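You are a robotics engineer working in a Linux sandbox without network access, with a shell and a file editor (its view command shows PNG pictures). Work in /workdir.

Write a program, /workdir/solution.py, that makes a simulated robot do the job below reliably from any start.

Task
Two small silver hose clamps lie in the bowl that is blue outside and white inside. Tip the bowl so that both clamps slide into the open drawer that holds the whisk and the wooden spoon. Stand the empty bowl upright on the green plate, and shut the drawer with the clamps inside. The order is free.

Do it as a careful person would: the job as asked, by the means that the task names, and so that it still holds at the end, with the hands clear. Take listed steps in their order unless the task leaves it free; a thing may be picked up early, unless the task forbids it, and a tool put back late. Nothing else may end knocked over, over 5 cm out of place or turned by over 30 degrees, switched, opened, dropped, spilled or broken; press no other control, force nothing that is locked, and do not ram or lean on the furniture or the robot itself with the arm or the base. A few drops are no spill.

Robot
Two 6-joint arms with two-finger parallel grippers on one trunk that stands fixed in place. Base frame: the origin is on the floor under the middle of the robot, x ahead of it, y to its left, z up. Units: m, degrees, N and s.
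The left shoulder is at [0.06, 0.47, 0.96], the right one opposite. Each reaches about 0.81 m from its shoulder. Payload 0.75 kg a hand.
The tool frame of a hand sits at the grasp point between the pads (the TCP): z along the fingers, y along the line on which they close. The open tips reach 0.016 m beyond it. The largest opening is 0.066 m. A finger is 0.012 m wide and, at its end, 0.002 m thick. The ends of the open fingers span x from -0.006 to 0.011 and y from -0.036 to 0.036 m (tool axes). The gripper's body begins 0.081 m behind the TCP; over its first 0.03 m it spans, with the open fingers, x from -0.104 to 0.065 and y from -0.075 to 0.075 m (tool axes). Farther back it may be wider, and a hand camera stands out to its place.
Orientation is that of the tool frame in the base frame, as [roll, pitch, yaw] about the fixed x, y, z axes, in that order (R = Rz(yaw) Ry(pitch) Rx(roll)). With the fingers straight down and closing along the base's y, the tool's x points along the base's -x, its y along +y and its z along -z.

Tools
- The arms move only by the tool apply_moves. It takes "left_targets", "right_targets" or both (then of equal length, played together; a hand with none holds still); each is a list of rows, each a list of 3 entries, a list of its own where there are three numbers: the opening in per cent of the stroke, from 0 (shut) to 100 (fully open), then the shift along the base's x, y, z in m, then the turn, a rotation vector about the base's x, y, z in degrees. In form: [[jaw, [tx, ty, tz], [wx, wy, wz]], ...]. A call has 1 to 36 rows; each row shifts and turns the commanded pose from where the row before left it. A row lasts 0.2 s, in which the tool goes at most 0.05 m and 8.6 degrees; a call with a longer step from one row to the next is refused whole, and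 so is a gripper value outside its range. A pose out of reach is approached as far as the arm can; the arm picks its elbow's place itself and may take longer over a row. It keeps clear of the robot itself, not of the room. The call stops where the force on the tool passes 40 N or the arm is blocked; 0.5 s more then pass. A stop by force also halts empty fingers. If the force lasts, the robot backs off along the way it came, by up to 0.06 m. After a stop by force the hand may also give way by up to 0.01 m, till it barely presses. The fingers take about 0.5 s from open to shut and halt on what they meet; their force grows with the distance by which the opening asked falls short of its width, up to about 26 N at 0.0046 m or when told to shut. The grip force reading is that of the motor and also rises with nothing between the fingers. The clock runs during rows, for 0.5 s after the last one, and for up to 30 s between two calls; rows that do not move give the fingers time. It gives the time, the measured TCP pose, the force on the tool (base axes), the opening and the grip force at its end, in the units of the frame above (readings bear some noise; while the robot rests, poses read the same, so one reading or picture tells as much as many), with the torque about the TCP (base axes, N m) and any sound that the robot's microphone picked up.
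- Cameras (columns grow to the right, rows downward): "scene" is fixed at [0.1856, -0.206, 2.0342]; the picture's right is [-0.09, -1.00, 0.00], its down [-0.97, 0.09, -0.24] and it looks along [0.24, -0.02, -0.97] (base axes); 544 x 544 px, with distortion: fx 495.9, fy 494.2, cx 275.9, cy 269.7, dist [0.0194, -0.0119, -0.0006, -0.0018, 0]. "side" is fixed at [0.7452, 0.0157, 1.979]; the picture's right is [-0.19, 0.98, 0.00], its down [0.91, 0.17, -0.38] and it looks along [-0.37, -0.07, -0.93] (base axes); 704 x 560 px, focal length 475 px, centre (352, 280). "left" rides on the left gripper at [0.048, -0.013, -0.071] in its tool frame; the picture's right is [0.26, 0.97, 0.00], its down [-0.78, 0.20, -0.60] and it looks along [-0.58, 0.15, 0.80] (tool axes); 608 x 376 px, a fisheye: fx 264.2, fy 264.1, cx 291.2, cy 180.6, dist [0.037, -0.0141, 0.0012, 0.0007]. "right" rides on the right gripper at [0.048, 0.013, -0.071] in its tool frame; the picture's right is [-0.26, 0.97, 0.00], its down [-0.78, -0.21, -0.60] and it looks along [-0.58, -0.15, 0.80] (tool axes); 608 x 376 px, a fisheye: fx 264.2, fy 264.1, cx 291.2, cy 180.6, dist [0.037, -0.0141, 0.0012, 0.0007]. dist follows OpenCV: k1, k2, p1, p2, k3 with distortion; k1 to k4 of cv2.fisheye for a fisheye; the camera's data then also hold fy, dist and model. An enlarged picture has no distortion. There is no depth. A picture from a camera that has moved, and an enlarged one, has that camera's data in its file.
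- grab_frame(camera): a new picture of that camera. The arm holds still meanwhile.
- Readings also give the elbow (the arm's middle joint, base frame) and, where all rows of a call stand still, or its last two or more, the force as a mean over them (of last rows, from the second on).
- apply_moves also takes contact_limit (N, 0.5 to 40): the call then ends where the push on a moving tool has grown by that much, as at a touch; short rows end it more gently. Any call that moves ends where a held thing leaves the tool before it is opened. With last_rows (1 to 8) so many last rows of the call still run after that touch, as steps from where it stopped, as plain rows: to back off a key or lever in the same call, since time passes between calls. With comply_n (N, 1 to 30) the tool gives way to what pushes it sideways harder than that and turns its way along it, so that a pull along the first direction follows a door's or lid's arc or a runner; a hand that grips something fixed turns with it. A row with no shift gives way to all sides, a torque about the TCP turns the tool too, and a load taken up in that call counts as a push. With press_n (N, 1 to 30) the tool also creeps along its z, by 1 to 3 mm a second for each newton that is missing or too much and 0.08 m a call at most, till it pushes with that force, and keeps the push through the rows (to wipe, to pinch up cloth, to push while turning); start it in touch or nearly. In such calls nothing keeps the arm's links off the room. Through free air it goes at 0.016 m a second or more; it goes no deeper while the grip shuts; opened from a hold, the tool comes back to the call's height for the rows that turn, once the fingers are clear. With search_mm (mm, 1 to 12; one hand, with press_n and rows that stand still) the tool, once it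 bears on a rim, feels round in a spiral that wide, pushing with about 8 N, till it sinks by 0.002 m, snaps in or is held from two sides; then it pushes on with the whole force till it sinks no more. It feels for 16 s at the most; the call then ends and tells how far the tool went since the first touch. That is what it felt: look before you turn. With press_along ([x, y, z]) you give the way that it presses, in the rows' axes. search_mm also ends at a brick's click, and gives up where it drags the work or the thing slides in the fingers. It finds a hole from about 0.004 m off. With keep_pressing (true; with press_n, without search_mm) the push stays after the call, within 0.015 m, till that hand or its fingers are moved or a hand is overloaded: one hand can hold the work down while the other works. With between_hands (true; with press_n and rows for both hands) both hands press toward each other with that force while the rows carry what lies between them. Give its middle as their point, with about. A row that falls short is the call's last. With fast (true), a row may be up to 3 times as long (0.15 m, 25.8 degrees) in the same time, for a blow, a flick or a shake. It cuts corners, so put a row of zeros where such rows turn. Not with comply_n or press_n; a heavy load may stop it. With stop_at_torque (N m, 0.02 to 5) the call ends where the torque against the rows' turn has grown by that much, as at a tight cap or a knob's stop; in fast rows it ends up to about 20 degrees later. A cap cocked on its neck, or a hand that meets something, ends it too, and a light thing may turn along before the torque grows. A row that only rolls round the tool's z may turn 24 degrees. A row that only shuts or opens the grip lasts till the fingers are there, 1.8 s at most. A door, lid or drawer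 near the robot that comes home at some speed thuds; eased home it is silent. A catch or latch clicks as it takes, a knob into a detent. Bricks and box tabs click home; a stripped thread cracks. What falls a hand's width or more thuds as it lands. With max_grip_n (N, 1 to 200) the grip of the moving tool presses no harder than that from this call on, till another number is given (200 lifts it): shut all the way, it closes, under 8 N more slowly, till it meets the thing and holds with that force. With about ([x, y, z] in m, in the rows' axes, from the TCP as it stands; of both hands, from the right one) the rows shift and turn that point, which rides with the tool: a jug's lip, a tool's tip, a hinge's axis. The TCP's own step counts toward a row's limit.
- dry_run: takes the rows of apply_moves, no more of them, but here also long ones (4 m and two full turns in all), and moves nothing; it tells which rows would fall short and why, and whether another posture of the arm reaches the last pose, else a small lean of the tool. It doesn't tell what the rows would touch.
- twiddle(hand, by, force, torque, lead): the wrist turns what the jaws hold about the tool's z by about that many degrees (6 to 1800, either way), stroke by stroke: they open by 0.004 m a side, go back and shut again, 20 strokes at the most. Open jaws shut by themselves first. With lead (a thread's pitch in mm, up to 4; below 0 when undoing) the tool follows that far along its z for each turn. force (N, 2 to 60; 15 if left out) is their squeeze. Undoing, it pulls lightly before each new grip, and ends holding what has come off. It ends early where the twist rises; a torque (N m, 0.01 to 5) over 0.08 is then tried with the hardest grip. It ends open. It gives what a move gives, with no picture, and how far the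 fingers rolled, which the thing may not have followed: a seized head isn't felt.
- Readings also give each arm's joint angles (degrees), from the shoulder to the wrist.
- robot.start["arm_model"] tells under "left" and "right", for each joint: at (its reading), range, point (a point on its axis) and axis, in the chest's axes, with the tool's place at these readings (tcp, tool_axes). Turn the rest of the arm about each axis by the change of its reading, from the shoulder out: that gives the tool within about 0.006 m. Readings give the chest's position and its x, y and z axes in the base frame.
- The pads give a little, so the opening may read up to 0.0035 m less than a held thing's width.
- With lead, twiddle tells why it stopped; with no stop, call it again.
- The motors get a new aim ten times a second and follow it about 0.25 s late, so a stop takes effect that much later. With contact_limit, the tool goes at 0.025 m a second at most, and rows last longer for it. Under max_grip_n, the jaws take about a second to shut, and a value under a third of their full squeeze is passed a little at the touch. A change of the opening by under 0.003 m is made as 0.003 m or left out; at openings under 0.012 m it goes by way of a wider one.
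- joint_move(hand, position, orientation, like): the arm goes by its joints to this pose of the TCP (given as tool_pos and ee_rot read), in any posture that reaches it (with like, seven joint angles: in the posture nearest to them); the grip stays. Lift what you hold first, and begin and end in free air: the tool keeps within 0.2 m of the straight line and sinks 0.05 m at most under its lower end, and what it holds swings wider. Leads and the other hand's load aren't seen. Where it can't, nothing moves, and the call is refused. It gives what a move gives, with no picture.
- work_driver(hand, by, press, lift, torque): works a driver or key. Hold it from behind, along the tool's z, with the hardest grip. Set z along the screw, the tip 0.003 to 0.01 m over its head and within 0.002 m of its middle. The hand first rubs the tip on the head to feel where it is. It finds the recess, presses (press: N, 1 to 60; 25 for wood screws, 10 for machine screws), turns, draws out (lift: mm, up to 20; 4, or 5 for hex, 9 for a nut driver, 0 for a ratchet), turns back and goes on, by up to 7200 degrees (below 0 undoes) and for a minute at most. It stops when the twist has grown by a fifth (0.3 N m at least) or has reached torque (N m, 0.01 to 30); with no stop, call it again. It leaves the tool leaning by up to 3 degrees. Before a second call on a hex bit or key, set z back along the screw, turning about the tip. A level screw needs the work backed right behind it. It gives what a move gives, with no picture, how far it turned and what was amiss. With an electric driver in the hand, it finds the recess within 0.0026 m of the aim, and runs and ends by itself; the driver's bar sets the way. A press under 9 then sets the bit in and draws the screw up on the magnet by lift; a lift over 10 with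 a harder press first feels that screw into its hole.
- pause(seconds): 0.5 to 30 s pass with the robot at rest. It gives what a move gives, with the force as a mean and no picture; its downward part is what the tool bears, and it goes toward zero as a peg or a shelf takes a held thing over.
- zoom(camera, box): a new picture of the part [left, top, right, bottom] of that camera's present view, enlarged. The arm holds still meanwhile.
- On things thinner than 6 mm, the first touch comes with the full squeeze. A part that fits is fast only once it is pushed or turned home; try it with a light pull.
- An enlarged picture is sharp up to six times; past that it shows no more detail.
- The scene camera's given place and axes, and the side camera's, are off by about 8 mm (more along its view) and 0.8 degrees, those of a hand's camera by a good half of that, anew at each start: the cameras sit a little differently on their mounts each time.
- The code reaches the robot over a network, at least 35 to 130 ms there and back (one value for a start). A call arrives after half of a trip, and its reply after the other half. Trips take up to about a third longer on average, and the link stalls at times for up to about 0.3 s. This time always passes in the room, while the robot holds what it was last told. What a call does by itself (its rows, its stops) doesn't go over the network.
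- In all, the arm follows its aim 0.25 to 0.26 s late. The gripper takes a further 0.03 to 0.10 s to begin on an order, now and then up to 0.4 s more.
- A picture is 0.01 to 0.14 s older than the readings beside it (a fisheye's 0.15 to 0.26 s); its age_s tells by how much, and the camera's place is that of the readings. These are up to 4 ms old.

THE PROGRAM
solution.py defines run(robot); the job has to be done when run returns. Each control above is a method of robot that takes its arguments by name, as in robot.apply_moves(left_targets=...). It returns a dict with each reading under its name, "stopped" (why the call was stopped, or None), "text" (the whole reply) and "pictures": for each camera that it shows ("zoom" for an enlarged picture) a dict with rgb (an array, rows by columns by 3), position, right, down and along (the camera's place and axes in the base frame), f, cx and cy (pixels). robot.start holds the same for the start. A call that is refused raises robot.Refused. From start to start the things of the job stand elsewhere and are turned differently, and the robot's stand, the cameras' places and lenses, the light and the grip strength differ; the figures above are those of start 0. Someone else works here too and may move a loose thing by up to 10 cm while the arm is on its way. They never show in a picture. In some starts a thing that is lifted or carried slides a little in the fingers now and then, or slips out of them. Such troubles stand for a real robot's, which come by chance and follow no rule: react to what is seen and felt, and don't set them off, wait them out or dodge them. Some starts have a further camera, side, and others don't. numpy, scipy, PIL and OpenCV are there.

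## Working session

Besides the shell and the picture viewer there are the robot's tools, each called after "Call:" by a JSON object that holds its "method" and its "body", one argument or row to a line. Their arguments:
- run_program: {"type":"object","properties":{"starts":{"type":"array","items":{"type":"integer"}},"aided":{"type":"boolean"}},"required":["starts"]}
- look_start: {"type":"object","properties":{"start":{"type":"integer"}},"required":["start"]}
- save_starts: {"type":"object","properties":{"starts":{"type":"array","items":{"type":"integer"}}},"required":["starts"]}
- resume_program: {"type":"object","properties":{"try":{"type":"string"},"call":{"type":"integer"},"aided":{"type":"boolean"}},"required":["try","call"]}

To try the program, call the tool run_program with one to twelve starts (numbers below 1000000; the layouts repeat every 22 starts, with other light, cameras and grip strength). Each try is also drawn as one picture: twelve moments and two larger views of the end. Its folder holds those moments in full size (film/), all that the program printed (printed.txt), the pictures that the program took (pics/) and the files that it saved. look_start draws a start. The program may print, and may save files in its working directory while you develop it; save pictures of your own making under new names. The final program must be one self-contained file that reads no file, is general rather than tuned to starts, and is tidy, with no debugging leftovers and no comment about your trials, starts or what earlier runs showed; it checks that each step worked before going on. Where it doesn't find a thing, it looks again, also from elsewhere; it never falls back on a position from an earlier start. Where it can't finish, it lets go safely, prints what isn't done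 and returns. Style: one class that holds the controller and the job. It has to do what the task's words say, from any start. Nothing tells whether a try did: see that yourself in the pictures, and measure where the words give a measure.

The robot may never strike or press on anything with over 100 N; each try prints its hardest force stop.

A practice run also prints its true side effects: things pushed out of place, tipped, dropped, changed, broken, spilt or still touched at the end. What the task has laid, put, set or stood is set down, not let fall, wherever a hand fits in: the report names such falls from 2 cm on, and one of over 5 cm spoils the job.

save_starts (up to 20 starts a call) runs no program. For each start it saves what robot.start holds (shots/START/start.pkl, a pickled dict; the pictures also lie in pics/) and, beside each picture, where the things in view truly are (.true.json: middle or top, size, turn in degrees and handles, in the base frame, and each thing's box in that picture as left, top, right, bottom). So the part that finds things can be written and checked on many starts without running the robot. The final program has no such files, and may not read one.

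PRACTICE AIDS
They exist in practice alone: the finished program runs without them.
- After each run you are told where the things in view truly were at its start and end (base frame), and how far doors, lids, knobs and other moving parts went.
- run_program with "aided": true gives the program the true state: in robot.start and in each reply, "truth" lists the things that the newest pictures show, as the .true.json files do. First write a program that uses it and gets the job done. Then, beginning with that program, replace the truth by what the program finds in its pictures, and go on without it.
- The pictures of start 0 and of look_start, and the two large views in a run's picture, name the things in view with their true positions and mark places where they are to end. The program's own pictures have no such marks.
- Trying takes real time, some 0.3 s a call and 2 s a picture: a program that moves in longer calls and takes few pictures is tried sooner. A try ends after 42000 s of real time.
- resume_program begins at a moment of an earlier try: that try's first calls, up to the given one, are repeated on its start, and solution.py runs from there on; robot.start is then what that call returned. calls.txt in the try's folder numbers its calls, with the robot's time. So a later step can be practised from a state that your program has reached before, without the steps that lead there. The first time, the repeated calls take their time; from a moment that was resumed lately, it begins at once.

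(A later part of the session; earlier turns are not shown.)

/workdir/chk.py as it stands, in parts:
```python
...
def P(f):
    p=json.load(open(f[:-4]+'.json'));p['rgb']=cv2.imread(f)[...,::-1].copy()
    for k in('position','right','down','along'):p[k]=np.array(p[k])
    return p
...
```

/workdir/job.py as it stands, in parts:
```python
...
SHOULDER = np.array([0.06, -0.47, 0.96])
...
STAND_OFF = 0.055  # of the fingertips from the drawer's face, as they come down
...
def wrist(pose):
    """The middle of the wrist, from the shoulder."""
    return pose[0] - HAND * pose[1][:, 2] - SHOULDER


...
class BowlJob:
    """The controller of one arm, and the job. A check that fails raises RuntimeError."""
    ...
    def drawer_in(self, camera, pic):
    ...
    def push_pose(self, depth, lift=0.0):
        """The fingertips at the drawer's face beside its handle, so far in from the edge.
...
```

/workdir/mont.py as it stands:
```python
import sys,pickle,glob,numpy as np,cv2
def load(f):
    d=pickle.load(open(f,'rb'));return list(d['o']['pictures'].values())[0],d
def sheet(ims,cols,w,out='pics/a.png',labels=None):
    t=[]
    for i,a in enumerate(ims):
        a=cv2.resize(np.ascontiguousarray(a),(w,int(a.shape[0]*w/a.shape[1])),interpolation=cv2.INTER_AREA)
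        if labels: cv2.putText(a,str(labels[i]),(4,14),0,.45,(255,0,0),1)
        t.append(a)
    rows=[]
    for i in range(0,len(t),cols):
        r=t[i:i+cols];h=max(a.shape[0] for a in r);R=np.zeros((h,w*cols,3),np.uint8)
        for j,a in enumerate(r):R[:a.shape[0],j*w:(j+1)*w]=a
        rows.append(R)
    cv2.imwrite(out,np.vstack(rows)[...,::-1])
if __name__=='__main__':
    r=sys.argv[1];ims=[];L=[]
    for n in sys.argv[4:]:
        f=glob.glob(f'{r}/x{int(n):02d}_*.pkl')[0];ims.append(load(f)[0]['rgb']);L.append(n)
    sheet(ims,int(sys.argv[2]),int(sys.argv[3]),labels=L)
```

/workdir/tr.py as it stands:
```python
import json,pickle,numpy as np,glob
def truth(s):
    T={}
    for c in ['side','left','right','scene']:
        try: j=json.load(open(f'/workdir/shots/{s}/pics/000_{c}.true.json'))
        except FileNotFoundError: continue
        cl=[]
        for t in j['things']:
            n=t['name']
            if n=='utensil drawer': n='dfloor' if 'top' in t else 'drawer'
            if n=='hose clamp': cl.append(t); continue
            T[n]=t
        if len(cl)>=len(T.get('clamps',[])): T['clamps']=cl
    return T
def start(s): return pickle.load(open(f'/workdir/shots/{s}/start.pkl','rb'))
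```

Call:
{"method": "run_program", "body": {
  "starts": [212,213,214,215,216,217,218,219,220,221,222,223]
}}

```text
start 212: the program ran to its end; ended at 97 s after 55 calls; force stops 0; side effects: none; picture: runs/017_start212/film.png
truly, at the start (base frame, m): cereal bowl middle [0.658, -0.304, 0.948], turned -135.0 degrees; utensil drawer top [0.55, -0.086, 0.701], turned -135.0 degrees; hose clamp middle [0.655, -0.306, 0.928], turned -135.0 degrees; hose clamp middle [0.648, -0.314, 0.928], turned -135.0 degrees; side plate middle [0.492, -0.491, 0.924], turned -57.0 degrees; utensil drawer middle [0.521, -0.057, 0.727], slid to 0.38 (shut 0.0, open 0.42); bottle brush middle [0.445, -0.177, 0.733], turned -45.0 degrees
truly, at the end (base frame, m): cereal bowl middle [0.487, -0.488, 0.954], turned -154.0 degrees; side plate middle [0.492, -0.491, 0.924], turned -57.0 degrees; utensil drawer middle [0.789, -0.326, 0.727], slid to 0.0 (shut 0.0, open 0.42); mug middle [0.442, -0.838, 0.961], turned -165.0 degrees; teacup middle [0.396, -0.997, 0.945], turned 5.0 degrees; towel drawer middle [0.316, -0.797, 0.725], slid to 0.0 (shut 0.0, open 0.42)
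truly, parts that move: utensil drawer slides from 0 (shut) to 420 (open) mm: 380 at the start, 0 to 380 on the way, 0 at the end; towel drawer slides from 0 (shut) to 420 (open) mm: 0 at the start, 0 to 0 on the way, 0 at the end
Done.

start 213: the program ran to its end; ended at 100 s after 54 calls; force stops 0; side effects: none; picture: runs/017_start213/film.png
truly, at the start (base frame, m): cereal bowl middle [0.658, -0.304, 0.948], turned -135.0 degrees; utensil drawer top [0.55, -0.086, 0.701], turned -135.0 degrees; hose clamp middle [0.655, -0.306, 0.928], turned -135.0 degrees; hose clamp middle [0.648, -0.314, 0.928], turned -135.0 degrees; side plate middle [0.489, -0.458, 0.924], turned 83.0 degrees; utensil drawer middle [0.521, -0.057, 0.727], slid to 0.38 (shut 0.0, open 0.42)
truly, at the end (base frame, m): cereal bowl middle [0.492, -0.454, 0.954], turned -149.0 degrees; side plate middle [0.489, -0.458, 0.924], turned 83.0 degrees; utensil drawer middle [0.789, -0.326, 0.727], slid to 0.0 (shut 0.0, open 0.42); mug middle [0.442, -0.838, 0.961], turned -165.0 degrees; teacup middle [0.396, -0.997, 0.945], turned 5.0 degrees
truly, parts that move: utensil drawer slides from 0 (shut) to 420 (open) mm: 380 at the start, 0 to 380 on the way, 0 at the end; towel drawer slides from 0 (shut) to 420 (open) mm: 0 at the start, 0 to 0 on the way, 0 at the end; supply cupboard door turns from 0 (shut) to 105 (open) degrees: 0 at the start, 0 to 0 on the way, 0 at the end
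Done.

start 214: the program ran to its end; ended at 101 s after 53 calls; force stops 0; side effects: none; picture: runs/017_start214/film.png
truly, at the start (base frame, m): cereal bowl middle [0.658, -0.304, 0.948], turned -135.0 degrees; utensil drawer top [0.55, -0.086, 0.701], turned -135.0 degrees; hose clamp middle [0.655, -0.306, 0.928], turned -135.0 degrees; hose clamp middle [0.648, -0.314, 0.928], turned -135.0 degrees; side plate middle [0.496, -0.445, 0.924], turned 63.0 degrees; utensil drawer middle [0.521, -0.057, 0.727], slid to 0.38 (shut 0.0, open 0.42); bottle brush middle [0.445, -0.177, 0.733], turned -45.0 degrees
truly, at the end (base frame, m): cereal bowl middle [0.497, -0.443, 0.954], turned -144.0 degrees; side plate middle [0.496, -0.445, 0.924], turned 63.0 degrees; utensil drawer middle [0.789, -0.326, 0.727], slid to 0.0 (shut 0.0, open 0.42); mug middle [0.442, -0.838, 0.961], turned -165.0 degrees; teacup middle [0.396, -0.997, 0.945], turned 5.0 degrees
truly, parts that move: utensil drawer slides from 0 (shut) to 420 (open) mm: 380 at the start, 0 to 380 on the way, 0 at the end; towel drawer slides from 0 (shut) to 420 (open) mm: 0 at the start, 0 to 0 on the way, 0 at the end; supply cupboard door turns from 0 (shut) to 105 (open) degrees: 0 at the start, 0 to 0 on the way, 0 at the end
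Done.

start 215: the program ran to its end; ended at 101 s after 54 calls; force stops 0; side effects: none; picture: runs/017_start215/film.png
truly, at the start (base frame, m): cereal bowl middle [0.693, -0.339, 0.948], turned -135.0 degrees; utensil drawer top [0.586, -0.122, 0.701], turned -135.0 degrees; hose clamp middle [0.691, -0.342, 0.928], turned -135.0 degrees; hose clamp middle [0.683, -0.349, 0.928], turned -135.0 degrees; side plate middle [0.53, -0.498, 0.924], turned -130.0 degrees; utensil drawer middle [0.556, -0.092, 0.727], slid to 0.38 (shut 0.0, open 0.42)
truly, at the end (base frame, m): cereal bowl middle [0.533, -0.494, 0.954], turned -155.0 degrees; side plate middle [0.53, -0.498, 0.924], turned -130.0 degrees; utensil drawer middle [0.825, -0.361, 0.727], slid to 0.0 (shut 0.0, open 0.42); mug middle [0.477, -0.873, 0.961], turned -165.0 degrees
truly, parts that move: utensil drawer slides from 0 (shut) to 420 (open) mm: 380 at the start, 0 to 380 on the way, 0 at the end; towel drawer slides from 0 (shut) to 420 (open) mm: 0 at the start, 0 to 0 on the way, 0 at the end; supply cupboard door turns from 0 (shut) to 105 (open) degrees: 0 at the start, 0 to 0 on the way, 0 at the end
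Done.

start 216: the program ran to its end; ended at 102 s after 58 calls; force stops 0; side effects: none; picture: runs/017_start216/film.png
truly, at the start (base frame, m): cereal bowl middle [0.658, -0.516, 0.948], turned -135.0 degrees; utensil drawer top [0.55, -0.298, 0.701], turned -135.0 degrees; hose clamp middle [0.655, -0.518, 0.928], turned -135.0 degrees; hose clamp middle [0.648, -0.526, 0.928], turned -135.0 degrees; side plate middle [0.508, -0.672, 0.924], turned -38.0 degrees; utensil drawer middle [0.521, -0.269, 0.727], slid to 0.38 (shut 0.0, open 0.42)
truly, at the end (base frame, m): cereal bowl middle [0.509, -0.667, 0.954], turned -145.0 degrees; side plate middle [0.508, -0.672, 0.924], turned -38.0 degrees; utensil drawer middle [0.789, -0.538, 0.727], slid to 0.0 (shut 0.0, open 0.42)
truly, parts that move: utensil drawer slides from 0 (shut) to 420 (open) mm: 380 at the start, 0 to 380 on the way, 0 at the end
Done.

start 217: the program ran to its end; ended at 98 s after 52 calls; force stops 0; side effects: none; picture: runs/017_start217/film.png
truly, at the start (base frame, m): cereal bowl middle [0.658, -0.304, 0.948], turned -135.0 degrees; utensil drawer top [0.55, -0.086, 0.701], turned -135.0 degrees; hose clamp middle [0.655, -0.306, 0.928], turned -135.0 degrees; hose clamp middle [0.648, -0.314, 0.928], turned -135.0 degrees; side plate middle [0.528, -0.512, 0.924], turned -36.0 degrees; utensil drawer middle [0.521, -0.057, 0.727], slid to 0.38 (shut 0.0, open 0.42)
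truly, at the end (base frame, m): cereal bowl middle [0.526, -0.509, 0.954], turned -155.0 degrees; side plate middle [0.528, -0.512, 0.924], turned -37.0 degrees; utensil drawer middle [0.789, -0.326, 0.727], slid to 0.0 (shut 0.0, open 0.42); mug middle [0.442, -0.838, 0.961], turned -165.0 degrees; teacup middle [0.396, -0.997, 0.945], turned 5.0 degrees
truly, parts that move: utensil drawer slides from 0 (shut) to 420 (open) mm: 380 at the start, 0 to 380 on the way, 0 at the end; towel drawer slides from 0 (shut) to 420 (open) mm: 0 at the start, 0 to 0 on the way, 0 at the end
Done.

start 218: the program ran to its end; ended at 100 s after 56 calls; force stops 0; side effects: none; picture: runs/017_start218/film.png
truly, at the start (base frame, m): cereal bowl middle [0.658, -0.304, 0.948], turned -135.0 degrees; utensil drawer top [0.55, -0.086, 0.701], turned -135.0 degrees; hose clamp middle [0.655, -0.306, 0.928], turned -135.0 degrees; hose clamp middle [0.648, -0.314, 0.928], turned -135.0 degrees; side plate middle [0.422, -0.556, 0.924], turned 23.0 degrees; utensil drawer middle [0.521, -0.057, 0.727], slid to 0.38 (shut 0.0, open 0.42)
truly, at the end (base frame, m): cereal bowl middle [0.428, -0.555, 0.954], turned -161.0 degrees; side plate middle [0.422, -0.556, 0.924], turned 23.0 degrees; utensil drawer middle [0.789, -0.326, 0.727], slid to -0.0 (shut 0.0, open 0.42); mug middle [0.442, -0.838, 0.961], turned -165.0 degrees; teacup middle [0.396, -0.997, 0.945], turned 5.0 degrees; towel drawer middle [0.316, -0.797, 0.725], slid to 0.0 (shut 0.0, open 0.42)
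truly, parts that move: utensil drawer slides from 0 (shut) to 420 (open) mm: 380 at the start, 0 to 380 on the way, -0 at the end; towel drawer slides from 0 (shut) to 420 (open) mm: 0 at the start, 0 to 0 on the way, 0 at the end; supply cupboard door turns from 0 (shut) to 105 (open) degrees: 0 at the start, 0 to 0 on the way, 0 at the end
Done.

start 219: the program ran to its end; ended at 96 s after 53 calls; force stops 0; side effects: none; picture: runs/017_start219/film.png
truly, at the start (base frame, m): cereal bowl middle [0.658, -0.304, 0.948], turned -135.0 degrees; utensil drawer top [0.55, -0.086, 0.701], turned -135.0 degrees; hose clamp middle [0.655, -0.306, 0.928], turned -135.0 degrees; hose clamp middle [0.648, -0.314, 0.928], turned -135.0 degrees; side plate middle [0.536, -0.495, 0.924], turned 140.0 degrees; utensil drawer middle [0.521, -0.057, 0.727], slid to 0.38 (shut 0.0, open 0.42); mug middle [0.442, -0.838, 0.961], turned -165.0 degrees; teacup middle [0.396, -0.997, 0.945], turned 5.0 degrees; towel drawer middle [0.316, -0.797, 0.725], slid to 0.0 (shut 0.0, open 0.42)
truly, at the end (base frame, m): cereal bowl middle [0.535, -0.494, 0.954], turned -157.0 degrees; side plate middle [0.536, -0.495, 0.924], turned 140.0 degrees; utensil drawer middle [0.789, -0.326, 0.727], slid to 0.0 (shut 0.0, open 0.42); mug middle [0.442, -0.838, 0.961], turned -165.0 degrees; teacup middle [0.396, -0.997, 0.945], turned 5.0 degrees; towel drawer middle [0.316, -0.797, 0.725], slid to 0.0 (shut 0.0, open 0.42)
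truly, parts that move: utensil drawer slides from 0 (shut) to 420 (open) mm: 380 at the start, 0 to 380 on the way, 0 at the end; towel drawer slides from 0 (shut) to 420 (open) mm: 0 at the start, 0 to 0 on the way, 0 at the end
Done.

start 220: the program ran to its end; ended at 99 s after 52 calls; force stops 0; side effects: none; picture: runs/017_start220/film.png
truly, at the start (base frame, m): cereal bowl middle [0.658, -0.304, 0.948], turned -135.0 degrees; utensil drawer top [0.55, -0.086, 0.701], turned -135.0 degrees; hose clamp middle [0.655, -0.306, 0.928], turned -135.0 degrees; hose clamp middle [0.648, -0.314, 0.928], turned -135.0 degrees; side plate middle [0.455, -0.54, 0.924], turned -21.0 degrees; utensil drawer middle [0.521, -0.057, 0.727], slid to 0.38 (shut 0.0, open 0.42); mug middle [0.442, -0.838, 0.961], turned -165.0 degrees; side plate middle [0.721, -0.636, 0.924], turned -135.0 degrees
truly, at the end (base frame, m): cereal bowl middle [0.455, -0.541, 0.954], turned -163.0 degrees; side plate middle [0.455, -0.54, 0.924], turned -21.0 degrees; utensil drawer middle [0.789, -0.326, 0.727], slid to 0.0 (shut 0.0, open 0.42); mug middle [0.442, -0.838, 0.961], turned -165.0 degrees; teacup middle [0.396, -0.997, 0.945], turned 5.0 degrees; towel drawer middle [0.316, -0.797, 0.725], slid to 0.0 (shut 0.0, open 0.42)
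truly, parts that move: utensil drawer slides from 0 (shut) to 420 (open) mm: 380 at the start, 0 to 380 on the way, 0 at the end; towel drawer slides from 0 (shut) to 420 (open) mm: 0 at the start, 0 to 0 on the way, 0 at the end
Done.

start 221: the program ran to its end; ended at 97 s after 54 calls; force stops 0; side effects: none; picture: runs/017_start221/film.png
truly, at the start (base frame, m): cereal bowl middle [0.658, -0.304, 0.948], turned -135.0 degrees; utensil drawer top [0.55, -0.086, 0.701], turned -135.0 degrees; hose clamp middle [0.655, -0.306, 0.928], turned -135.0 degrees; hose clamp middle [0.648, -0.314, 0.928], turned -135.0 degrees; side plate middle [0.506, -0.479, 0.924], turned 18.0 degrees; utensil drawer middle [0.521, -0.057, 0.727], slid to 0.38 (shut 0.0, open 0.42)
truly, at the end (base frame, m): cereal bowl middle [0.509, -0.476, 0.954], turned -148.0 degrees; side plate middle [0.506, -0.479, 0.924], turned 18.0 degrees; utensil drawer middle [0.789, -0.326, 0.727], slid to 0.0 (shut 0.0, open 0.42); mug middle [0.442, -0.838, 0.961], turned -165.0 degrees; teacup middle [0.396, -0.997, 0.945], turned 5.0 degrees
truly, parts that move: utensil drawer slides from 0 (shut) to 420 (open) mm: 380 at the start, 0 to 380 on the way, 0 at the end; towel drawer slides from 0 (shut) to 420 (open) mm: 0 at the start, 0 to 0 on the way, 0 at the end; supply cupboard door turns from 0 (shut) to 105 (open) degrees: 0 at the start, 0 to 0 on the way, 0 at the end
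Done.

start 222: the program ran to its end; ended at 96 s after 56 calls; force stops 0; side effects: none; picture: runs/017_start222/film.png
truly, at the start (base frame, m): cereal bowl middle [0.658, -0.304, 0.948], turned -135.0 degrees; utensil drawer top [0.55, -0.086, 0.701], turned -135.0 degrees; hose clamp middle [0.655, -0.306, 0.928], turned -135.0 degrees; hose clamp middle [0.648, -0.314, 0.928], turned -135.0 degrees; side plate middle [0.518, -0.493, 0.924], turned 62.0 degrees; utensil drawer middle [0.521, -0.057, 0.727], slid to 0.38 (shut 0.0, open 0.42)
truly, at the end (base frame, m): cereal bowl middle [0.517, -0.49, 0.954], turned -157.0 degrees; side plate middle [0.518, -0.493, 0.924], turned 62.0 degrees; utensil drawer middle [0.789, -0.326, 0.727], slid to -0.0 (shut 0.0, open 0.42); mug middle [0.442, -0.838, 0.961], turned -165.0 degrees; teacup middle [0.396, -0.997, 0.945], turned 5.0 degrees; towel drawer middle [0.316, -0.797, 0.725], slid to 0.0 (shut 0.0, open 0.42)
truly, parts that move: utensil drawer slides from 0 (shut) to 420 (open) mm: 380 at the start, 0 to 380 on the way, -0 at the end; towel drawer slides from 0 (shut) to 420 (open) mm: 0 at the start, 0 to 0 on the way, 0 at the end; supply cupboard door turns from 0 (shut) to 105 (open) degrees: 0 at the start, 0 to 0 on the way, 0 at the end
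Done.

start 223: the program ran to its end; ended at 100 s after 53 calls; force stops 0; side effects: none; picture: runs/017_start223/film.png
truly, at the start (base frame, m): cereal bowl middle [0.658, -0.304, 0.948], turned -135.0 degrees; utensil drawer top [0.55, -0.086, 0.701], turned -135.0 degrees; hose clamp middle [0.655, -0.306, 0.928], turned -135.0 degrees; hose clamp middle [0.648, -0.314, 0.928], turned -135.0 degrees; side plate middle [0.415, -0.549, 0.924], turned -160.0 degrees; utensil drawer middle [0.521, -0.057, 0.727], slid to 0.38 (shut 0.0, open 0.42)
truly, at the end (base frame, m): cereal bowl middle [0.415, -0.547, 0.954], turned -158.0 degrees; side plate middle [0.415, -0.549, 0.924], turned -160.0 degrees; utensil drawer middle [0.789, -0.326, 0.727], slid to 0.0 (shut 0.0, open 0.42); mug middle [0.442, -0.838, 0.961], turned -165.0 degrees; teacup middle [0.396, -0.997, 0.945], turned 5.0 degrees
truly, parts that move: utensil drawer slides from 0 (shut) to 420 (open) mm: 380 at the start, 0 to 380 on the way, 0 at the end; towel drawer slides from 0 (shut) to 420 (open) mm: 0 at the start, 0 to 0 on the way, 0 at the end
Done.
```

```bash
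cd /workdir && python3 chk.py 017 && python3 -c "
import cv2;a=cv2.imread('pics/a.png');cv2.imwrite('pics/b.png',cv2.resize(a,None,fx=.75,fy=.75,interpolation=cv2.INTER_AREA))
print([s%22 for s in (51330,77203,120456,233999,310186,402917,555548,640011,713382,808123,904110,987654)])"
```

```text
[4, 5, 6, 7, 8, 9, 4, 9, 10, 19, 20, 8]
```

View /workdir/pics/b.png

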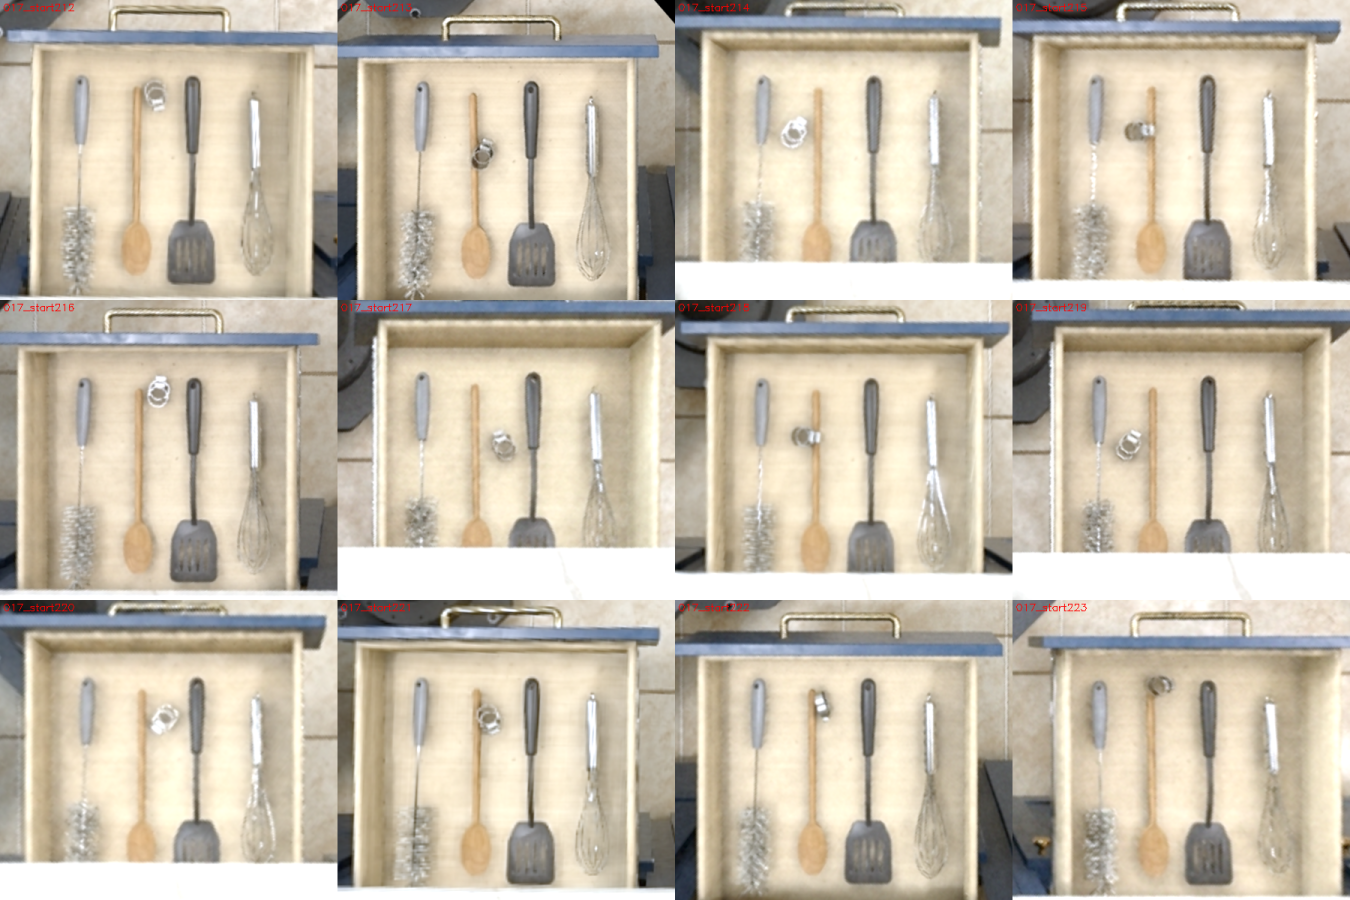

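Call:
{"method": "run_program", "body": {
  "starts": [22004,44005,66006,88007,110008,220009,330010,440011,550012,660013,770018,880017]
}}

```text
start 22004: the program ran to its end; ended at 101 s after 53 calls; force stops 0; side effects: none; picture: runs/018_start22004/film.png
truly, at the start (base frame, m): cereal bowl middle [0.658, -0.304, 0.948], turned -135.0 degrees; utensil drawer top [0.55, -0.086, 0.701], turned -135.0 degrees; hose clamp middle [0.655, -0.306, 0.928], turned -135.0 degrees; hose clamp middle [0.648, -0.314, 0.928], turned -135.0 degrees; side plate middle [0.491, -0.531, 0.924], turned 133.0 degrees; utensil drawer middle [0.521, -0.057, 0.727], slid to 0.38 (shut 0.0, open 0.42); bottle brush middle [0.445, -0.177, 0.733], turned -45.0 degrees
truly, at the end (base frame, m): cereal bowl middle [0.495, -0.531, 0.954], turned -157.0 degrees; side plate middle [0.491, -0.531, 0.924], turned 133.0 degrees; utensil drawer middle [0.789, -0.326, 0.727], slid to 0.0 (shut 0.0, open 0.42); mug middle [0.442, -0.838, 0.961], turned -165.0 degrees; teacup middle [0.396, -0.997, 0.945], turned 5.0 degrees
truly, parts that move: utensil drawer slides from 0 (shut) to 420 (open) mm: 380 at the start, 0 to 380 on the way, 0 at the end; towel drawer slides from 0 (shut) to 420 (open) mm: 0 at the start, 0 to 0 on the way, 0 at the end; supply cupboard door turns from 0 (shut) to 105 (open) degrees: 0 at the start, 0 to 0 on the way, 0 at the end
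Done.

start 44005: the program ran to its end; ended at 129 s after 65 calls; force stops 0; side effects: none; picture: runs/018_start44005/film.png
truly, at the start (base frame, m): cereal bowl middle [0.658, -0.304, 0.948], turned -135.0 degrees; utensil drawer top [0.55, -0.086, 0.701], turned -135.0 degrees; hose clamp middle [0.656, -0.306, 0.928], turned -135.0 degrees; hose clamp middle [0.648, -0.314, 0.928], turned -135.0 degrees; side plate middle [0.464, -0.543, 0.924], turned -147.0 degrees; utensil drawer middle [0.521, -0.057, 0.727], slid to 0.38 (shut 0.0, open 0.42)
truly, at the end (base frame, m): cereal bowl middle [0.459, -0.541, 0.954], turned -160.0 degrees; side plate middle [0.464, -0.543, 0.924], turned -147.0 degrees; utensil drawer middle [0.789, -0.325, 0.727], slid to -0.0 (shut 0.0, open 0.42); mug middle [0.442, -0.838, 0.961], turned -165.0 degrees; teacup middle [0.396, -0.997, 0.945], turned 5.0 degrees
truly, parts that move: utensil drawer slides from 0 (shut) to 420 (open) mm: 380 at the start, 0 to 380 on the way, -0 at the end; towel drawer slides from 0 (shut) to 420 (open) mm: 0 at the start, 0 to 0 on the way, 0 at the end
Trouble: the arm stopped: out of reach.
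Done.

start 66006: the program ran to its end; ended at 99 s after 52 calls; force stops 0; side effects: none; picture: runs/018_start66006/film.png
truly, at the start (base frame, m): cereal bowl middle [0.658, -0.375, 0.948], turned -135.0 degrees; utensil drawer top [0.55, -0.157, 0.701], turned -135.0 degrees; hose clamp middle [0.655, -0.377, 0.928], turned -135.0 degrees; hose clamp middle [0.648, -0.384, 0.928], turned -135.0 degrees; side plate middle [0.456, -0.572, 0.924], turned -154.0 degrees; utensil drawer middle [0.521, -0.128, 0.727], slid to 0.38 (shut 0.0, open 0.42)
truly, at the end (base frame, m): cereal bowl middle [0.451, -0.57, 0.954], turned -159.0 degrees; side plate middle [0.456, -0.572, 0.924], turned -154.0 degrees; utensil drawer middle [0.789, -0.396, 0.727], slid to 0.0 (shut 0.0, open 0.42); mug middle [0.442, -0.909, 0.961], turned -165.0 degrees
truly, parts that move: utensil drawer slides from 0 (shut) to 420 (open) mm: 380 at the start, 0 to 380 on the way, 0 at the end; towel drawer slides from 0 (shut) to 420 (open) mm: 0 at the start, 0 to 0 on the way, 0 at the end
Done.

start 88007: the program ran to its end; ended at 100 s after 55 calls; force stops 0; side effects: none; picture: runs/018_start88007/film.png
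truly, at the start (base frame, m): cereal bowl middle [0.658, -0.304, 0.948], turned -135.0 degrees; utensil drawer top [0.55, -0.086, 0.701], turned -135.0 degrees; hose clamp middle [0.655, -0.306, 0.928], turned -135.0 degrees; hose clamp middle [0.648, -0.314, 0.928], turned -135.0 degrees; side plate middle [0.478, -0.436, 0.924], turned -141.0 degrees; utensil drawer middle [0.521, -0.057, 0.727], slid to 0.38 (shut 0.0, open 0.42); bottle brush middle [0.445, -0.177, 0.733], turned -45.0 degrees
truly, at the end (base frame, m): cereal bowl middle [0.48, -0.431, 0.954], turned -146.0 degrees; side plate middle [0.478, -0.436, 0.924], turned -141.0 degrees; utensil drawer middle [0.789, -0.326, 0.727], slid to -0.0 (shut 0.0, open 0.42); mug middle [0.442, -0.838, 0.961], turned -165.0 degrees; teacup middle [0.396, -0.997, 0.945], turned 5.0 degrees; towel drawer middle [0.316, -0.797, 0.725], slid to 0.0 (shut 0.0, open 0.42)
truly, parts that move: utensil drawer slides from 0 (shut) to 420 (open) mm: 380 at the start, -0 to 380 on the way, -0 at the end; towel drawer slides from 0 (shut) to 420 (open) mm: 0 at the start, 0 to 0 on the way, 0 at the end; supply cupboard door turns from 0 (shut) to 105 (open) degrees: 0 at the start, 0 to 0 on the way, 0 at the end
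Done.

start 110008: the program ran to its end; ended at 100 s after 57 calls; force stops 0; side effects: none; picture: runs/018_start110008/film.png
truly, at the start (base frame, m): cereal bowl middle [0.658, -0.375, 0.948], turned -135.0 degrees; utensil drawer top [0.55, -0.157, 0.701], turned -135.0 degrees; hose clamp middle [0.655, -0.377, 0.928], turned -135.0 degrees; hose clamp middle [0.648, -0.384, 0.928], turned -135.0 degrees; side plate middle [0.467, -0.563, 0.924], turned 72.0 degrees; utensil drawer middle [0.521, -0.128, 0.727], slid to 0.38 (shut 0.0, open 0.42)
truly, at the end (base frame, m): cereal bowl middle [0.47, -0.559, 0.954], turned -160.0 degrees; side plate middle [0.467, -0.563, 0.924], turned 72.0 degrees; utensil drawer middle [0.789, -0.396, 0.727], slid to 0.0 (shut 0.0, open 0.42); mug middle [0.442, -0.909, 0.961], turned -165.0 degrees
truly, parts that move: utensil drawer slides from 0 (shut) to 420 (open) mm: 380 at the start, 0 to 380 on the way, 0 at the end; towel drawer slides from 0 (shut) to 420 (open) mm: 0 at the start, 0 to 0 on the way, 0 at the end
Done.

start 220009: the program ran to its end; ended at 103 s after 58 calls; force stops 0; side effects: none; picture: runs/018_start220009/film.png
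truly, at the start (base frame, m): cereal bowl middle [0.693, -0.339, 0.948], turned -135.0 degrees; utensil drawer top [0.585, -0.122, 0.701], turned -135.0 degrees; hose clamp middle [0.691, -0.342, 0.928], turned -135.0 degrees; hose clamp middle [0.683, -0.349, 0.928], turned -135.0 degrees; side plate middle [0.513, -0.499, 0.924], turned -137.0 degrees; utensil drawer middle [0.556, -0.092, 0.727], slid to 0.38 (shut 0.0, open 0.42)
truly, at the end (base frame, m): cereal bowl middle [0.511, -0.494, 0.954], turned -147.0 degrees; side plate middle [0.513, -0.499, 0.924], turned -137.0 degrees; utensil drawer middle [0.825, -0.361, 0.727], slid to 0.0 (shut 0.0, open 0.42); mug middle [0.477, -0.873, 0.961], turned -165.0 degrees
truly, parts that move: utensil drawer slides from 0 (shut) to 420 (open) mm: 380 at the start, 0 to 380 on the way, 0 at the end; towel drawer slides from 0 (shut) to 420 (open) mm: 0 at the start, 0 to 0 on the way, 0 at the end
Done.

start 330010: the program ran to its end; ended at 102 s after 54 calls; force stops 0; side effects: none; picture: runs/018_start330010/film.png
truly, at the start (base frame, m): cereal bowl middle [0.658, -0.375, 0.948], turned -135.0 degrees; utensil drawer top [0.55, -0.157, 0.701], turned -135.0 degrees; hose clamp middle [0.656, -0.377, 0.928], turned -135.0 degrees; hose clamp middle [0.648, -0.384, 0.928], turned -135.0 degrees; side plate middle [0.496, -0.534, 0.924], turned -79.0 degrees; utensil drawer middle [0.521, -0.127, 0.727], slid to 0.38 (shut 0.0, open 0.42)
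truly, at the end (base frame, m): cereal bowl middle [0.495, -0.536, 0.954], turned -158.0 degrees; side plate middle [0.497, -0.534, 0.924], turned -79.0 degrees; utensil drawer middle [0.789, -0.396, 0.727], slid to 0.0 (shut 0.0, open 0.42); mug middle [0.442, -0.909, 0.961], turned -165.0 degrees
truly, parts that move: utensil drawer slides from 0 (shut) to 420 (open) mm: 380 at the start, 0 to 380 on the way, 0 at the end; towel drawer slides from 0 (shut) to 420 (open) mm: 0 at the start, 0 to 0 on the way, 0 at the end
Done.

start 440011: the program ran to its end; ended at 103 s after 58 calls; force stops 0; side effects: none; picture: runs/018_start440011/film.png
truly, at the start (base frame, m): cereal bowl middle [0.693, -0.339, 0.948], turned -135.0 degrees; utensil drawer top [0.586, -0.122, 0.701], turned -135.0 degrees; hose clamp middle [0.691, -0.342, 0.928], turned -135.0 degrees; hose clamp middle [0.683, -0.349, 0.928], turned -135.0 degrees; side plate middle [0.5, -0.51, 0.924], turned 55.0 degrees; utensil drawer middle [0.556, -0.092, 0.727], slid to 0.38 (shut 0.0, open 0.42)
truly, at the end (base frame, m): cereal bowl middle [0.5, -0.499, 0.954], turned -149.0 degrees; side plate middle [0.5, -0.51, 0.924], turned 55.0 degrees; utensil drawer middle [0.825, -0.361, 0.727], slid to -0.0 (shut 0.0, open 0.42); mug middle [0.477, -0.873, 0.961], turned -165.0 degrees
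truly, parts that move: utensil drawer slides from 0 (shut) to 420 (open) mm: 380 at the start, -0 to 380 on the way, -0 at the end; towel drawer slides from 0 (shut) to 420 (open) mm: 0 at the start, 0 to 0 on the way, 0 at the end; supply cupboard door turns from 0 (shut) to 105 (open) degrees: 0 at the start, 0 to 0 on the way, 0 at the end
Done.

start 550012: the program ran to its end; ended at 98 s after 56 calls; force stops 0; side effects: none; picture: runs/018_start550012/film.png
truly, at the start (base frame, m): cereal bowl middle [0.658, -0.304, 0.948], turned -135.0 degrees; utensil drawer top [0.55, -0.086, 0.701], turned -135.0 degrees; hose clamp middle [0.655, -0.306, 0.928], turned -135.0 degrees; hose clamp middle [0.648, -0.314, 0.928], turned -135.0 degrees; side plate middle [0.497, -0.463, 0.924], turned 103.0 degrees; utensil drawer middle [0.521, -0.057, 0.727], slid to 0.38 (shut 0.0, open 0.42); bottle brush middle [0.445, -0.177, 0.733], turned -45.0 degrees
truly, at the end (base frame, m): cereal bowl middle [0.501, -0.461, 0.954], turned -149.0 degrees; side plate middle [0.497, -0.463, 0.924], turned 103.0 degrees; utensil drawer middle [0.789, -0.326, 0.727], slid to -0.0 (shut 0.0, open 0.42); mug middle [0.442, -0.838, 0.961], turned -165.0 degrees; teacup middle [0.396, -0.997, 0.945], turned 5.0 degrees
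truly, parts that move: utensil drawer slides from 0 (shut) to 420 (open) mm: 380 at the start, 0 to 380 on the way, -0 at the end; towel drawer slides from 0 (shut) to 420 (open) mm: 0 at the start, 0 to 0 on the way, 0 at the end; supply cupboard door turns from 0 (shut) to 105 (open) degrees: 0 at the start, 0 to 0 on the way, 0 at the end
Done.

start 660013: the program ran to its end; ended at 99 s after 55 calls; force stops 0; side effects: none; picture: runs/018_start660013/film.png
truly, at the start (base frame, m): cereal bowl middle [0.658, -0.304, 0.948], turned -135.0 degrees; utensil drawer top [0.55, -0.086, 0.701], turned -135.0 degrees; hose clamp middle [0.656, -0.306, 0.928], turned -135.0 degrees; hose clamp middle [0.648, -0.314, 0.928], turned -135.0 degrees; side plate middle [0.462, -0.476, 0.924], turned -63.0 degrees; utensil drawer middle [0.521, -0.057, 0.727], slid to 0.38 (shut 0.0, open 0.42)
truly, at the end (base frame, m): cereal bowl middle [0.459, -0.478, 0.954], turned -149.0 degrees; side plate middle [0.462, -0.476, 0.924], turned -63.0 degrees; utensil drawer middle [0.789, -0.325, 0.727], slid to 0.0 (shut 0.0, open 0.42); mug middle [0.442, -0.838, 0.961], turned -165.0 degrees; teacup middle [0.396, -0.997, 0.945], turned 5.0 degrees; towel drawer middle [0.316, -0.797, 0.725], slid to 0.0 (shut 0.0, open 0.42)
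truly, parts that move: utensil drawer slides from 0 (shut) to 420 (open) mm: 380 at the start, 0 to 380 on the way, 0 at the end; towel drawer slides from 0 (shut) to 420 (open) mm: 0 at the start, 0 to 0 on the way, 0 at the end
Done.

start 770018: the program ran to its end; ended at 99 s after 57 calls; force stops 0; side effects: none; picture: runs/018_start770018/film.png
truly, at the start (base frame, m): cereal bowl middle [0.658, -0.516, 0.948], turned -135.0 degrees; utensil drawer top [0.55, -0.298, 0.701], turned -135.0 degrees; hose clamp middle [0.655, -0.518, 0.928], turned -135.0 degrees; hose clamp middle [0.648, -0.526, 0.928], turned -135.0 degrees; side plate middle [0.508, -0.672, 0.924], turned -38.0 degrees; utensil drawer middle [0.521, -0.269, 0.727], slid to 0.38 (shut 0.0, open 0.42); bottle brush middle [0.445, -0.389, 0.733], turned -45.0 degrees
truly, at the end (base frame, m): cereal bowl middle [0.507, -0.669, 0.954], turned -152.0 degrees; side plate middle [0.508, -0.672, 0.924], turned -38.0 degrees; utensil drawer middle [0.789, -0.538, 0.727], slid to 0.0 (shut 0.0, open 0.42)
truly, parts that move: utensil drawer slides from 0 (shut) to 420 (open) mm: 380 at the start, 0 to 380 on the way, 0 at the end
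Done.

start 880017: the program ran to its end; ended at 102 s after 56 calls; force stops 0; side effects: none; picture: runs/018_start880017/film.png
truly, at the start (base frame, m): cereal bowl middle [0.693, -0.339, 0.948], turned -135.0 degrees; utensil drawer top [0.586, -0.122, 0.701], turned -135.0 degrees; hose clamp middle [0.691, -0.342, 0.928], turned -135.0 degrees; hose clamp middle [0.683, -0.349, 0.928], turned -135.0 degrees; side plate middle [0.53, -0.498, 0.924], turned -130.0 degrees; utensil drawer middle [0.556, -0.092, 0.727], slid to 0.38 (shut 0.0, open 0.42)
truly, at the end (base frame, m): cereal bowl middle [0.529, -0.493, 0.954], turned -154.0 degrees; side plate middle [0.53, -0.498, 0.924], turned -130.0 degrees; utensil drawer middle [0.825, -0.361, 0.727], slid to 0.0 (shut 0.0, open 0.42); mug middle [0.477, -0.873, 0.961], turned -165.0 degrees
truly, parts that move: utensil drawer slides from 0 (shut) to 420 (open) mm: 380 at the start, 0 to 380 on the way, 0 at the end; towel drawer slides from 0 (shut) to 420 (open) mm: 0 at the start, 0 to 0 on the way, 0 at the end
Done.
```

```bash
cd /workdir && python3 chk.py 018 && python3 -c "
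import cv2;a=cv2.imread('pics/a.png');cv2.imwrite('pics/b.png',cv2.resize(a,None,fx=.7,fy=.7,interpolation=cv2.INTER_AREA))"; tail -30 runs/018_start44005/calls.txt | tr '\n' ';'; ls runs/018_start44005
```

```text
36 60.8 s apply_moves;37 62.6 s apply_moves;38 63.8 s apply_moves;39 70.3 s apply_moves;40 70.4 s grab_frame;41 70.8 s zoom;42 71.0 s grab_frame;43 78.2 s apply_moves;44 80.8 s apply_moves;45 82.6 s apply_moves;46 84.8 s apply_moves;47 91.6 s apply_moves;48 98.7 s apply_moves;49 101.3 s apply_moves;50 108.5 s apply_moves;51 109.4 s apply_moves;52 110.4 s apply_moves;53 111.5 s apply_moves;54 112.5 s apply_moves;55 113.5 s apply_moves;56 114.6 s apply_moves;57 115.6 s apply_moves;58 116.7 s apply_moves;59 117.7 s apply_moves;60 118.7 s apply_moves;61 120.6 s apply_moves;62 123.0 s apply_moves;63 129.0 s apply_moves;64 129.2 s grab_frame;65 129.4 s grab_frame;calls.txt
film
film.png
pics
printed.txt
solution.py
```

View /workdir/pics/b.png

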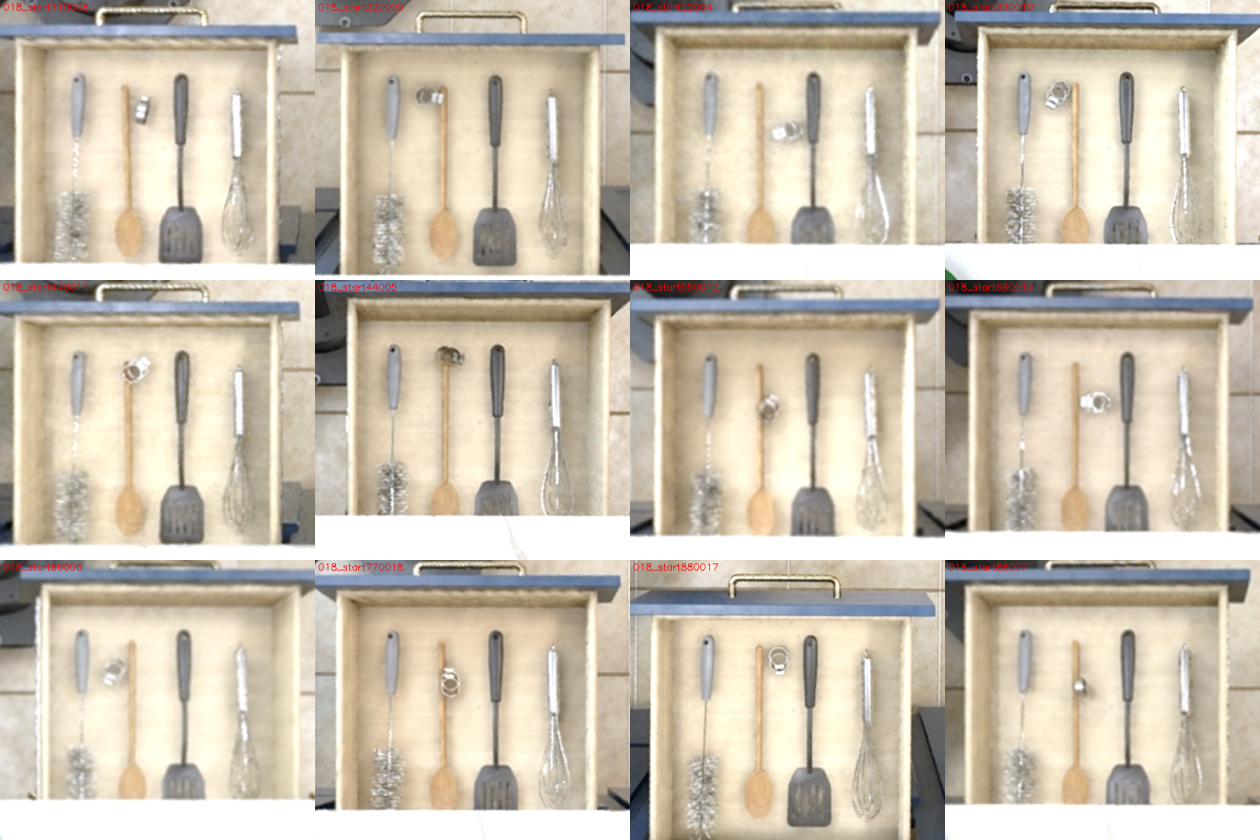

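```bash
cd /workdir && cp job.py job_v4.py && cat job.py dev.py > solution.py
```

```text
(no output)
```

Call:
{"method": "run_program", "body": {
  "starts": [44005],
  "aided": true
}}

```text
start 44005: the program ran to its end; ended at 129 s after 64 calls; force stops 0; side effects: none; picture: runs/019_start44005/film.png
truly, at the start (base frame, m): cereal bowl middle [0.658, -0.304, 0.948], turned -135.0 degrees; utensil drawer top [0.55, -0.086, 0.701], turned -135.0 degrees; hose clamp middle [0.656, -0.306, 0.928], turned -135.0 degrees; hose clamp middle [0.648, -0.314, 0.928], turned -135.0 degrees; side plate middle [0.464, -0.543, 0.924], turned -147.0 degrees; utensil drawer middle [0.521, -0.057, 0.727], slid to 0.38 (shut 0.0, open 0.42)
truly, at the end (base frame, m): cereal bowl middle [0.462, -0.541, 0.954], turned -159.0 degrees; side plate middle [0.464, -0.543, 0.924], turned -147.0 degrees; utensil drawer middle [0.789, -0.325, 0.727], slid to -0.0 (shut 0.0, open 0.42); mug middle [0.442, -0.838, 0.961], turned -165.0 degrees; teacup middle [0.396, -0.997, 0.945], turned 5.0 degrees
truly, parts that move: utensil drawer slides from 0 (shut) to 420 (open) mm: 380 at the start, 0 to 380 on the way, -0 at the end; towel drawer slides from 0 (shut) to 420 (open) mm: 0 at the start, 0 to 0 on the way, 0 at the end
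Trouble: the arm stopped: out of reach.
Done.
t 128.6 maxF 24
```

```bash
cd /workdir && cp job.py solution.py && grep -n "shut_drawer\|find_front" runs/019_start44005/log.txt | head -9 | cut -c1-620; python3 - <<'E'
from chk import *
from tr import *
np.set_printoptions(precision=3,suppress=True)
# stand-off place of the push for every try, from its own survey picture
R=[]
for r in sorted(glob.glob('runs/01[2578]_*')):
    O,A,op=BowlJob.drawer_in(None,0,P(sorted(glob.glob(r+'/pics/*_scene.png'))[2]))
    j=BowlJob.__new__(BowlJob);j.origin,j.axes,j.opening=O,A,op
    p=j.push_pose(-op-STAND_OFF);R.append((*p[0][:2],op,np.degrees(np.arctan2(A[1,0],A[0,0])),*(wrist(p)+SHOULDER),r[5:]))
for x in sorted(R)[:10]: print(np.array(x[:-1]),x[-1])
E
```

```text
8:     find_front [0.336 0.113 0.83 ]
82:42 shut_drawer/transit 77.6 [ 0.221 -0.662  1.15 ] lag [  -6  725 -144] D0.528 [ 72  24  70   5  63 -62] F [ -4 -13  -1] gap 0.0659 0.1  
84:43 shut_drawer 80.3 [0.218 0.066 1.011] lag [  -3   -3 -198] D0.526 [ 69  44  71  15  57 -73] F [ -9 -20   2] gap 0.0 22.0  ["right hand out of reach, approached as far as the arm can: row 10 (row 10: the arm would meet the robot's body; short by 0.007 m and 0.0 degrees)"]
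92:47 shut_drawer/transit 98.3 [ 0.221 -0.662  1.15 ] lag [   4  732 -135] D0.537 [ 72  25  66   4  64 -62] F [ -7 -22  -6] gap 0.0659 0.1  
94:48 shut_drawer 100.9 [0.218 0.066 1.011] lag [   5    6 -197] D0.532 [ 69  46  68  14  57 -73] F [ -6 -18   3] gap 0.0 22.1  
96:49 shut_drawer 108.3 [0.221 0.069 0.811] lag [ 257 -243   -6] D0.514 [ 56  55  75 -66  81 -50] F [-1  8  3] gap 0.0 22.8  
98:50 shut_drawer/ease_home 109.1 [ 0.482 -0.186  0.802] lag [-3 12  4] D0.513 [ 56  55  76 -67  81 -49] F [-8  0  5] gap 0.0 22.4  
100:51 shut_drawer/ease_home 110.1 [ 0.483 -0.187  0.802] lag [4 5 4] D0.512 [ 55  56  76 -68  81 -49] F [ 1 10  2] gap 0.0 22.6  
102:52 shut_drawer/ease_home 111.2 [ 0.49  -0.194  0.802] lag [4 5 2] D0.511 [ 54  56  76 -69  80 -49] F [ 2 12  0] gap 0.0 22.8  
[  0.221   0.069   0.37  -44.624   0.248   0.023   1.004] 018_start44005
[  0.244  -0.036   0.362 -44.756   0.28   -0.072   1.005] 018_start66006
[  0.244   0.032   0.358 -44.577   0.281  -0.004   1.005] 015_start205
[  0.247   0.035   0.36  -44.401   0.284  -0.001   1.005] 018_start660013
[  0.248   0.048   0.36  -44.614   0.282   0.009   1.005] 012_start111
[  0.249   0.047   0.36  -44.577   0.283   0.008   1.005] 012_start104
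[  0.249   0.027   0.358 -44.621   0.285  -0.009   1.005] 015_start211
[  0.25    0.051   0.366 -44.677   0.281   0.009   1.005] 015_start203
[  0.25    0.044   0.36  -44.703   0.285   0.005   1.005] 012_start109
[  0.254   0.03    0.364 -44.016   0.292  -0.006   1.005] 017_start212
```

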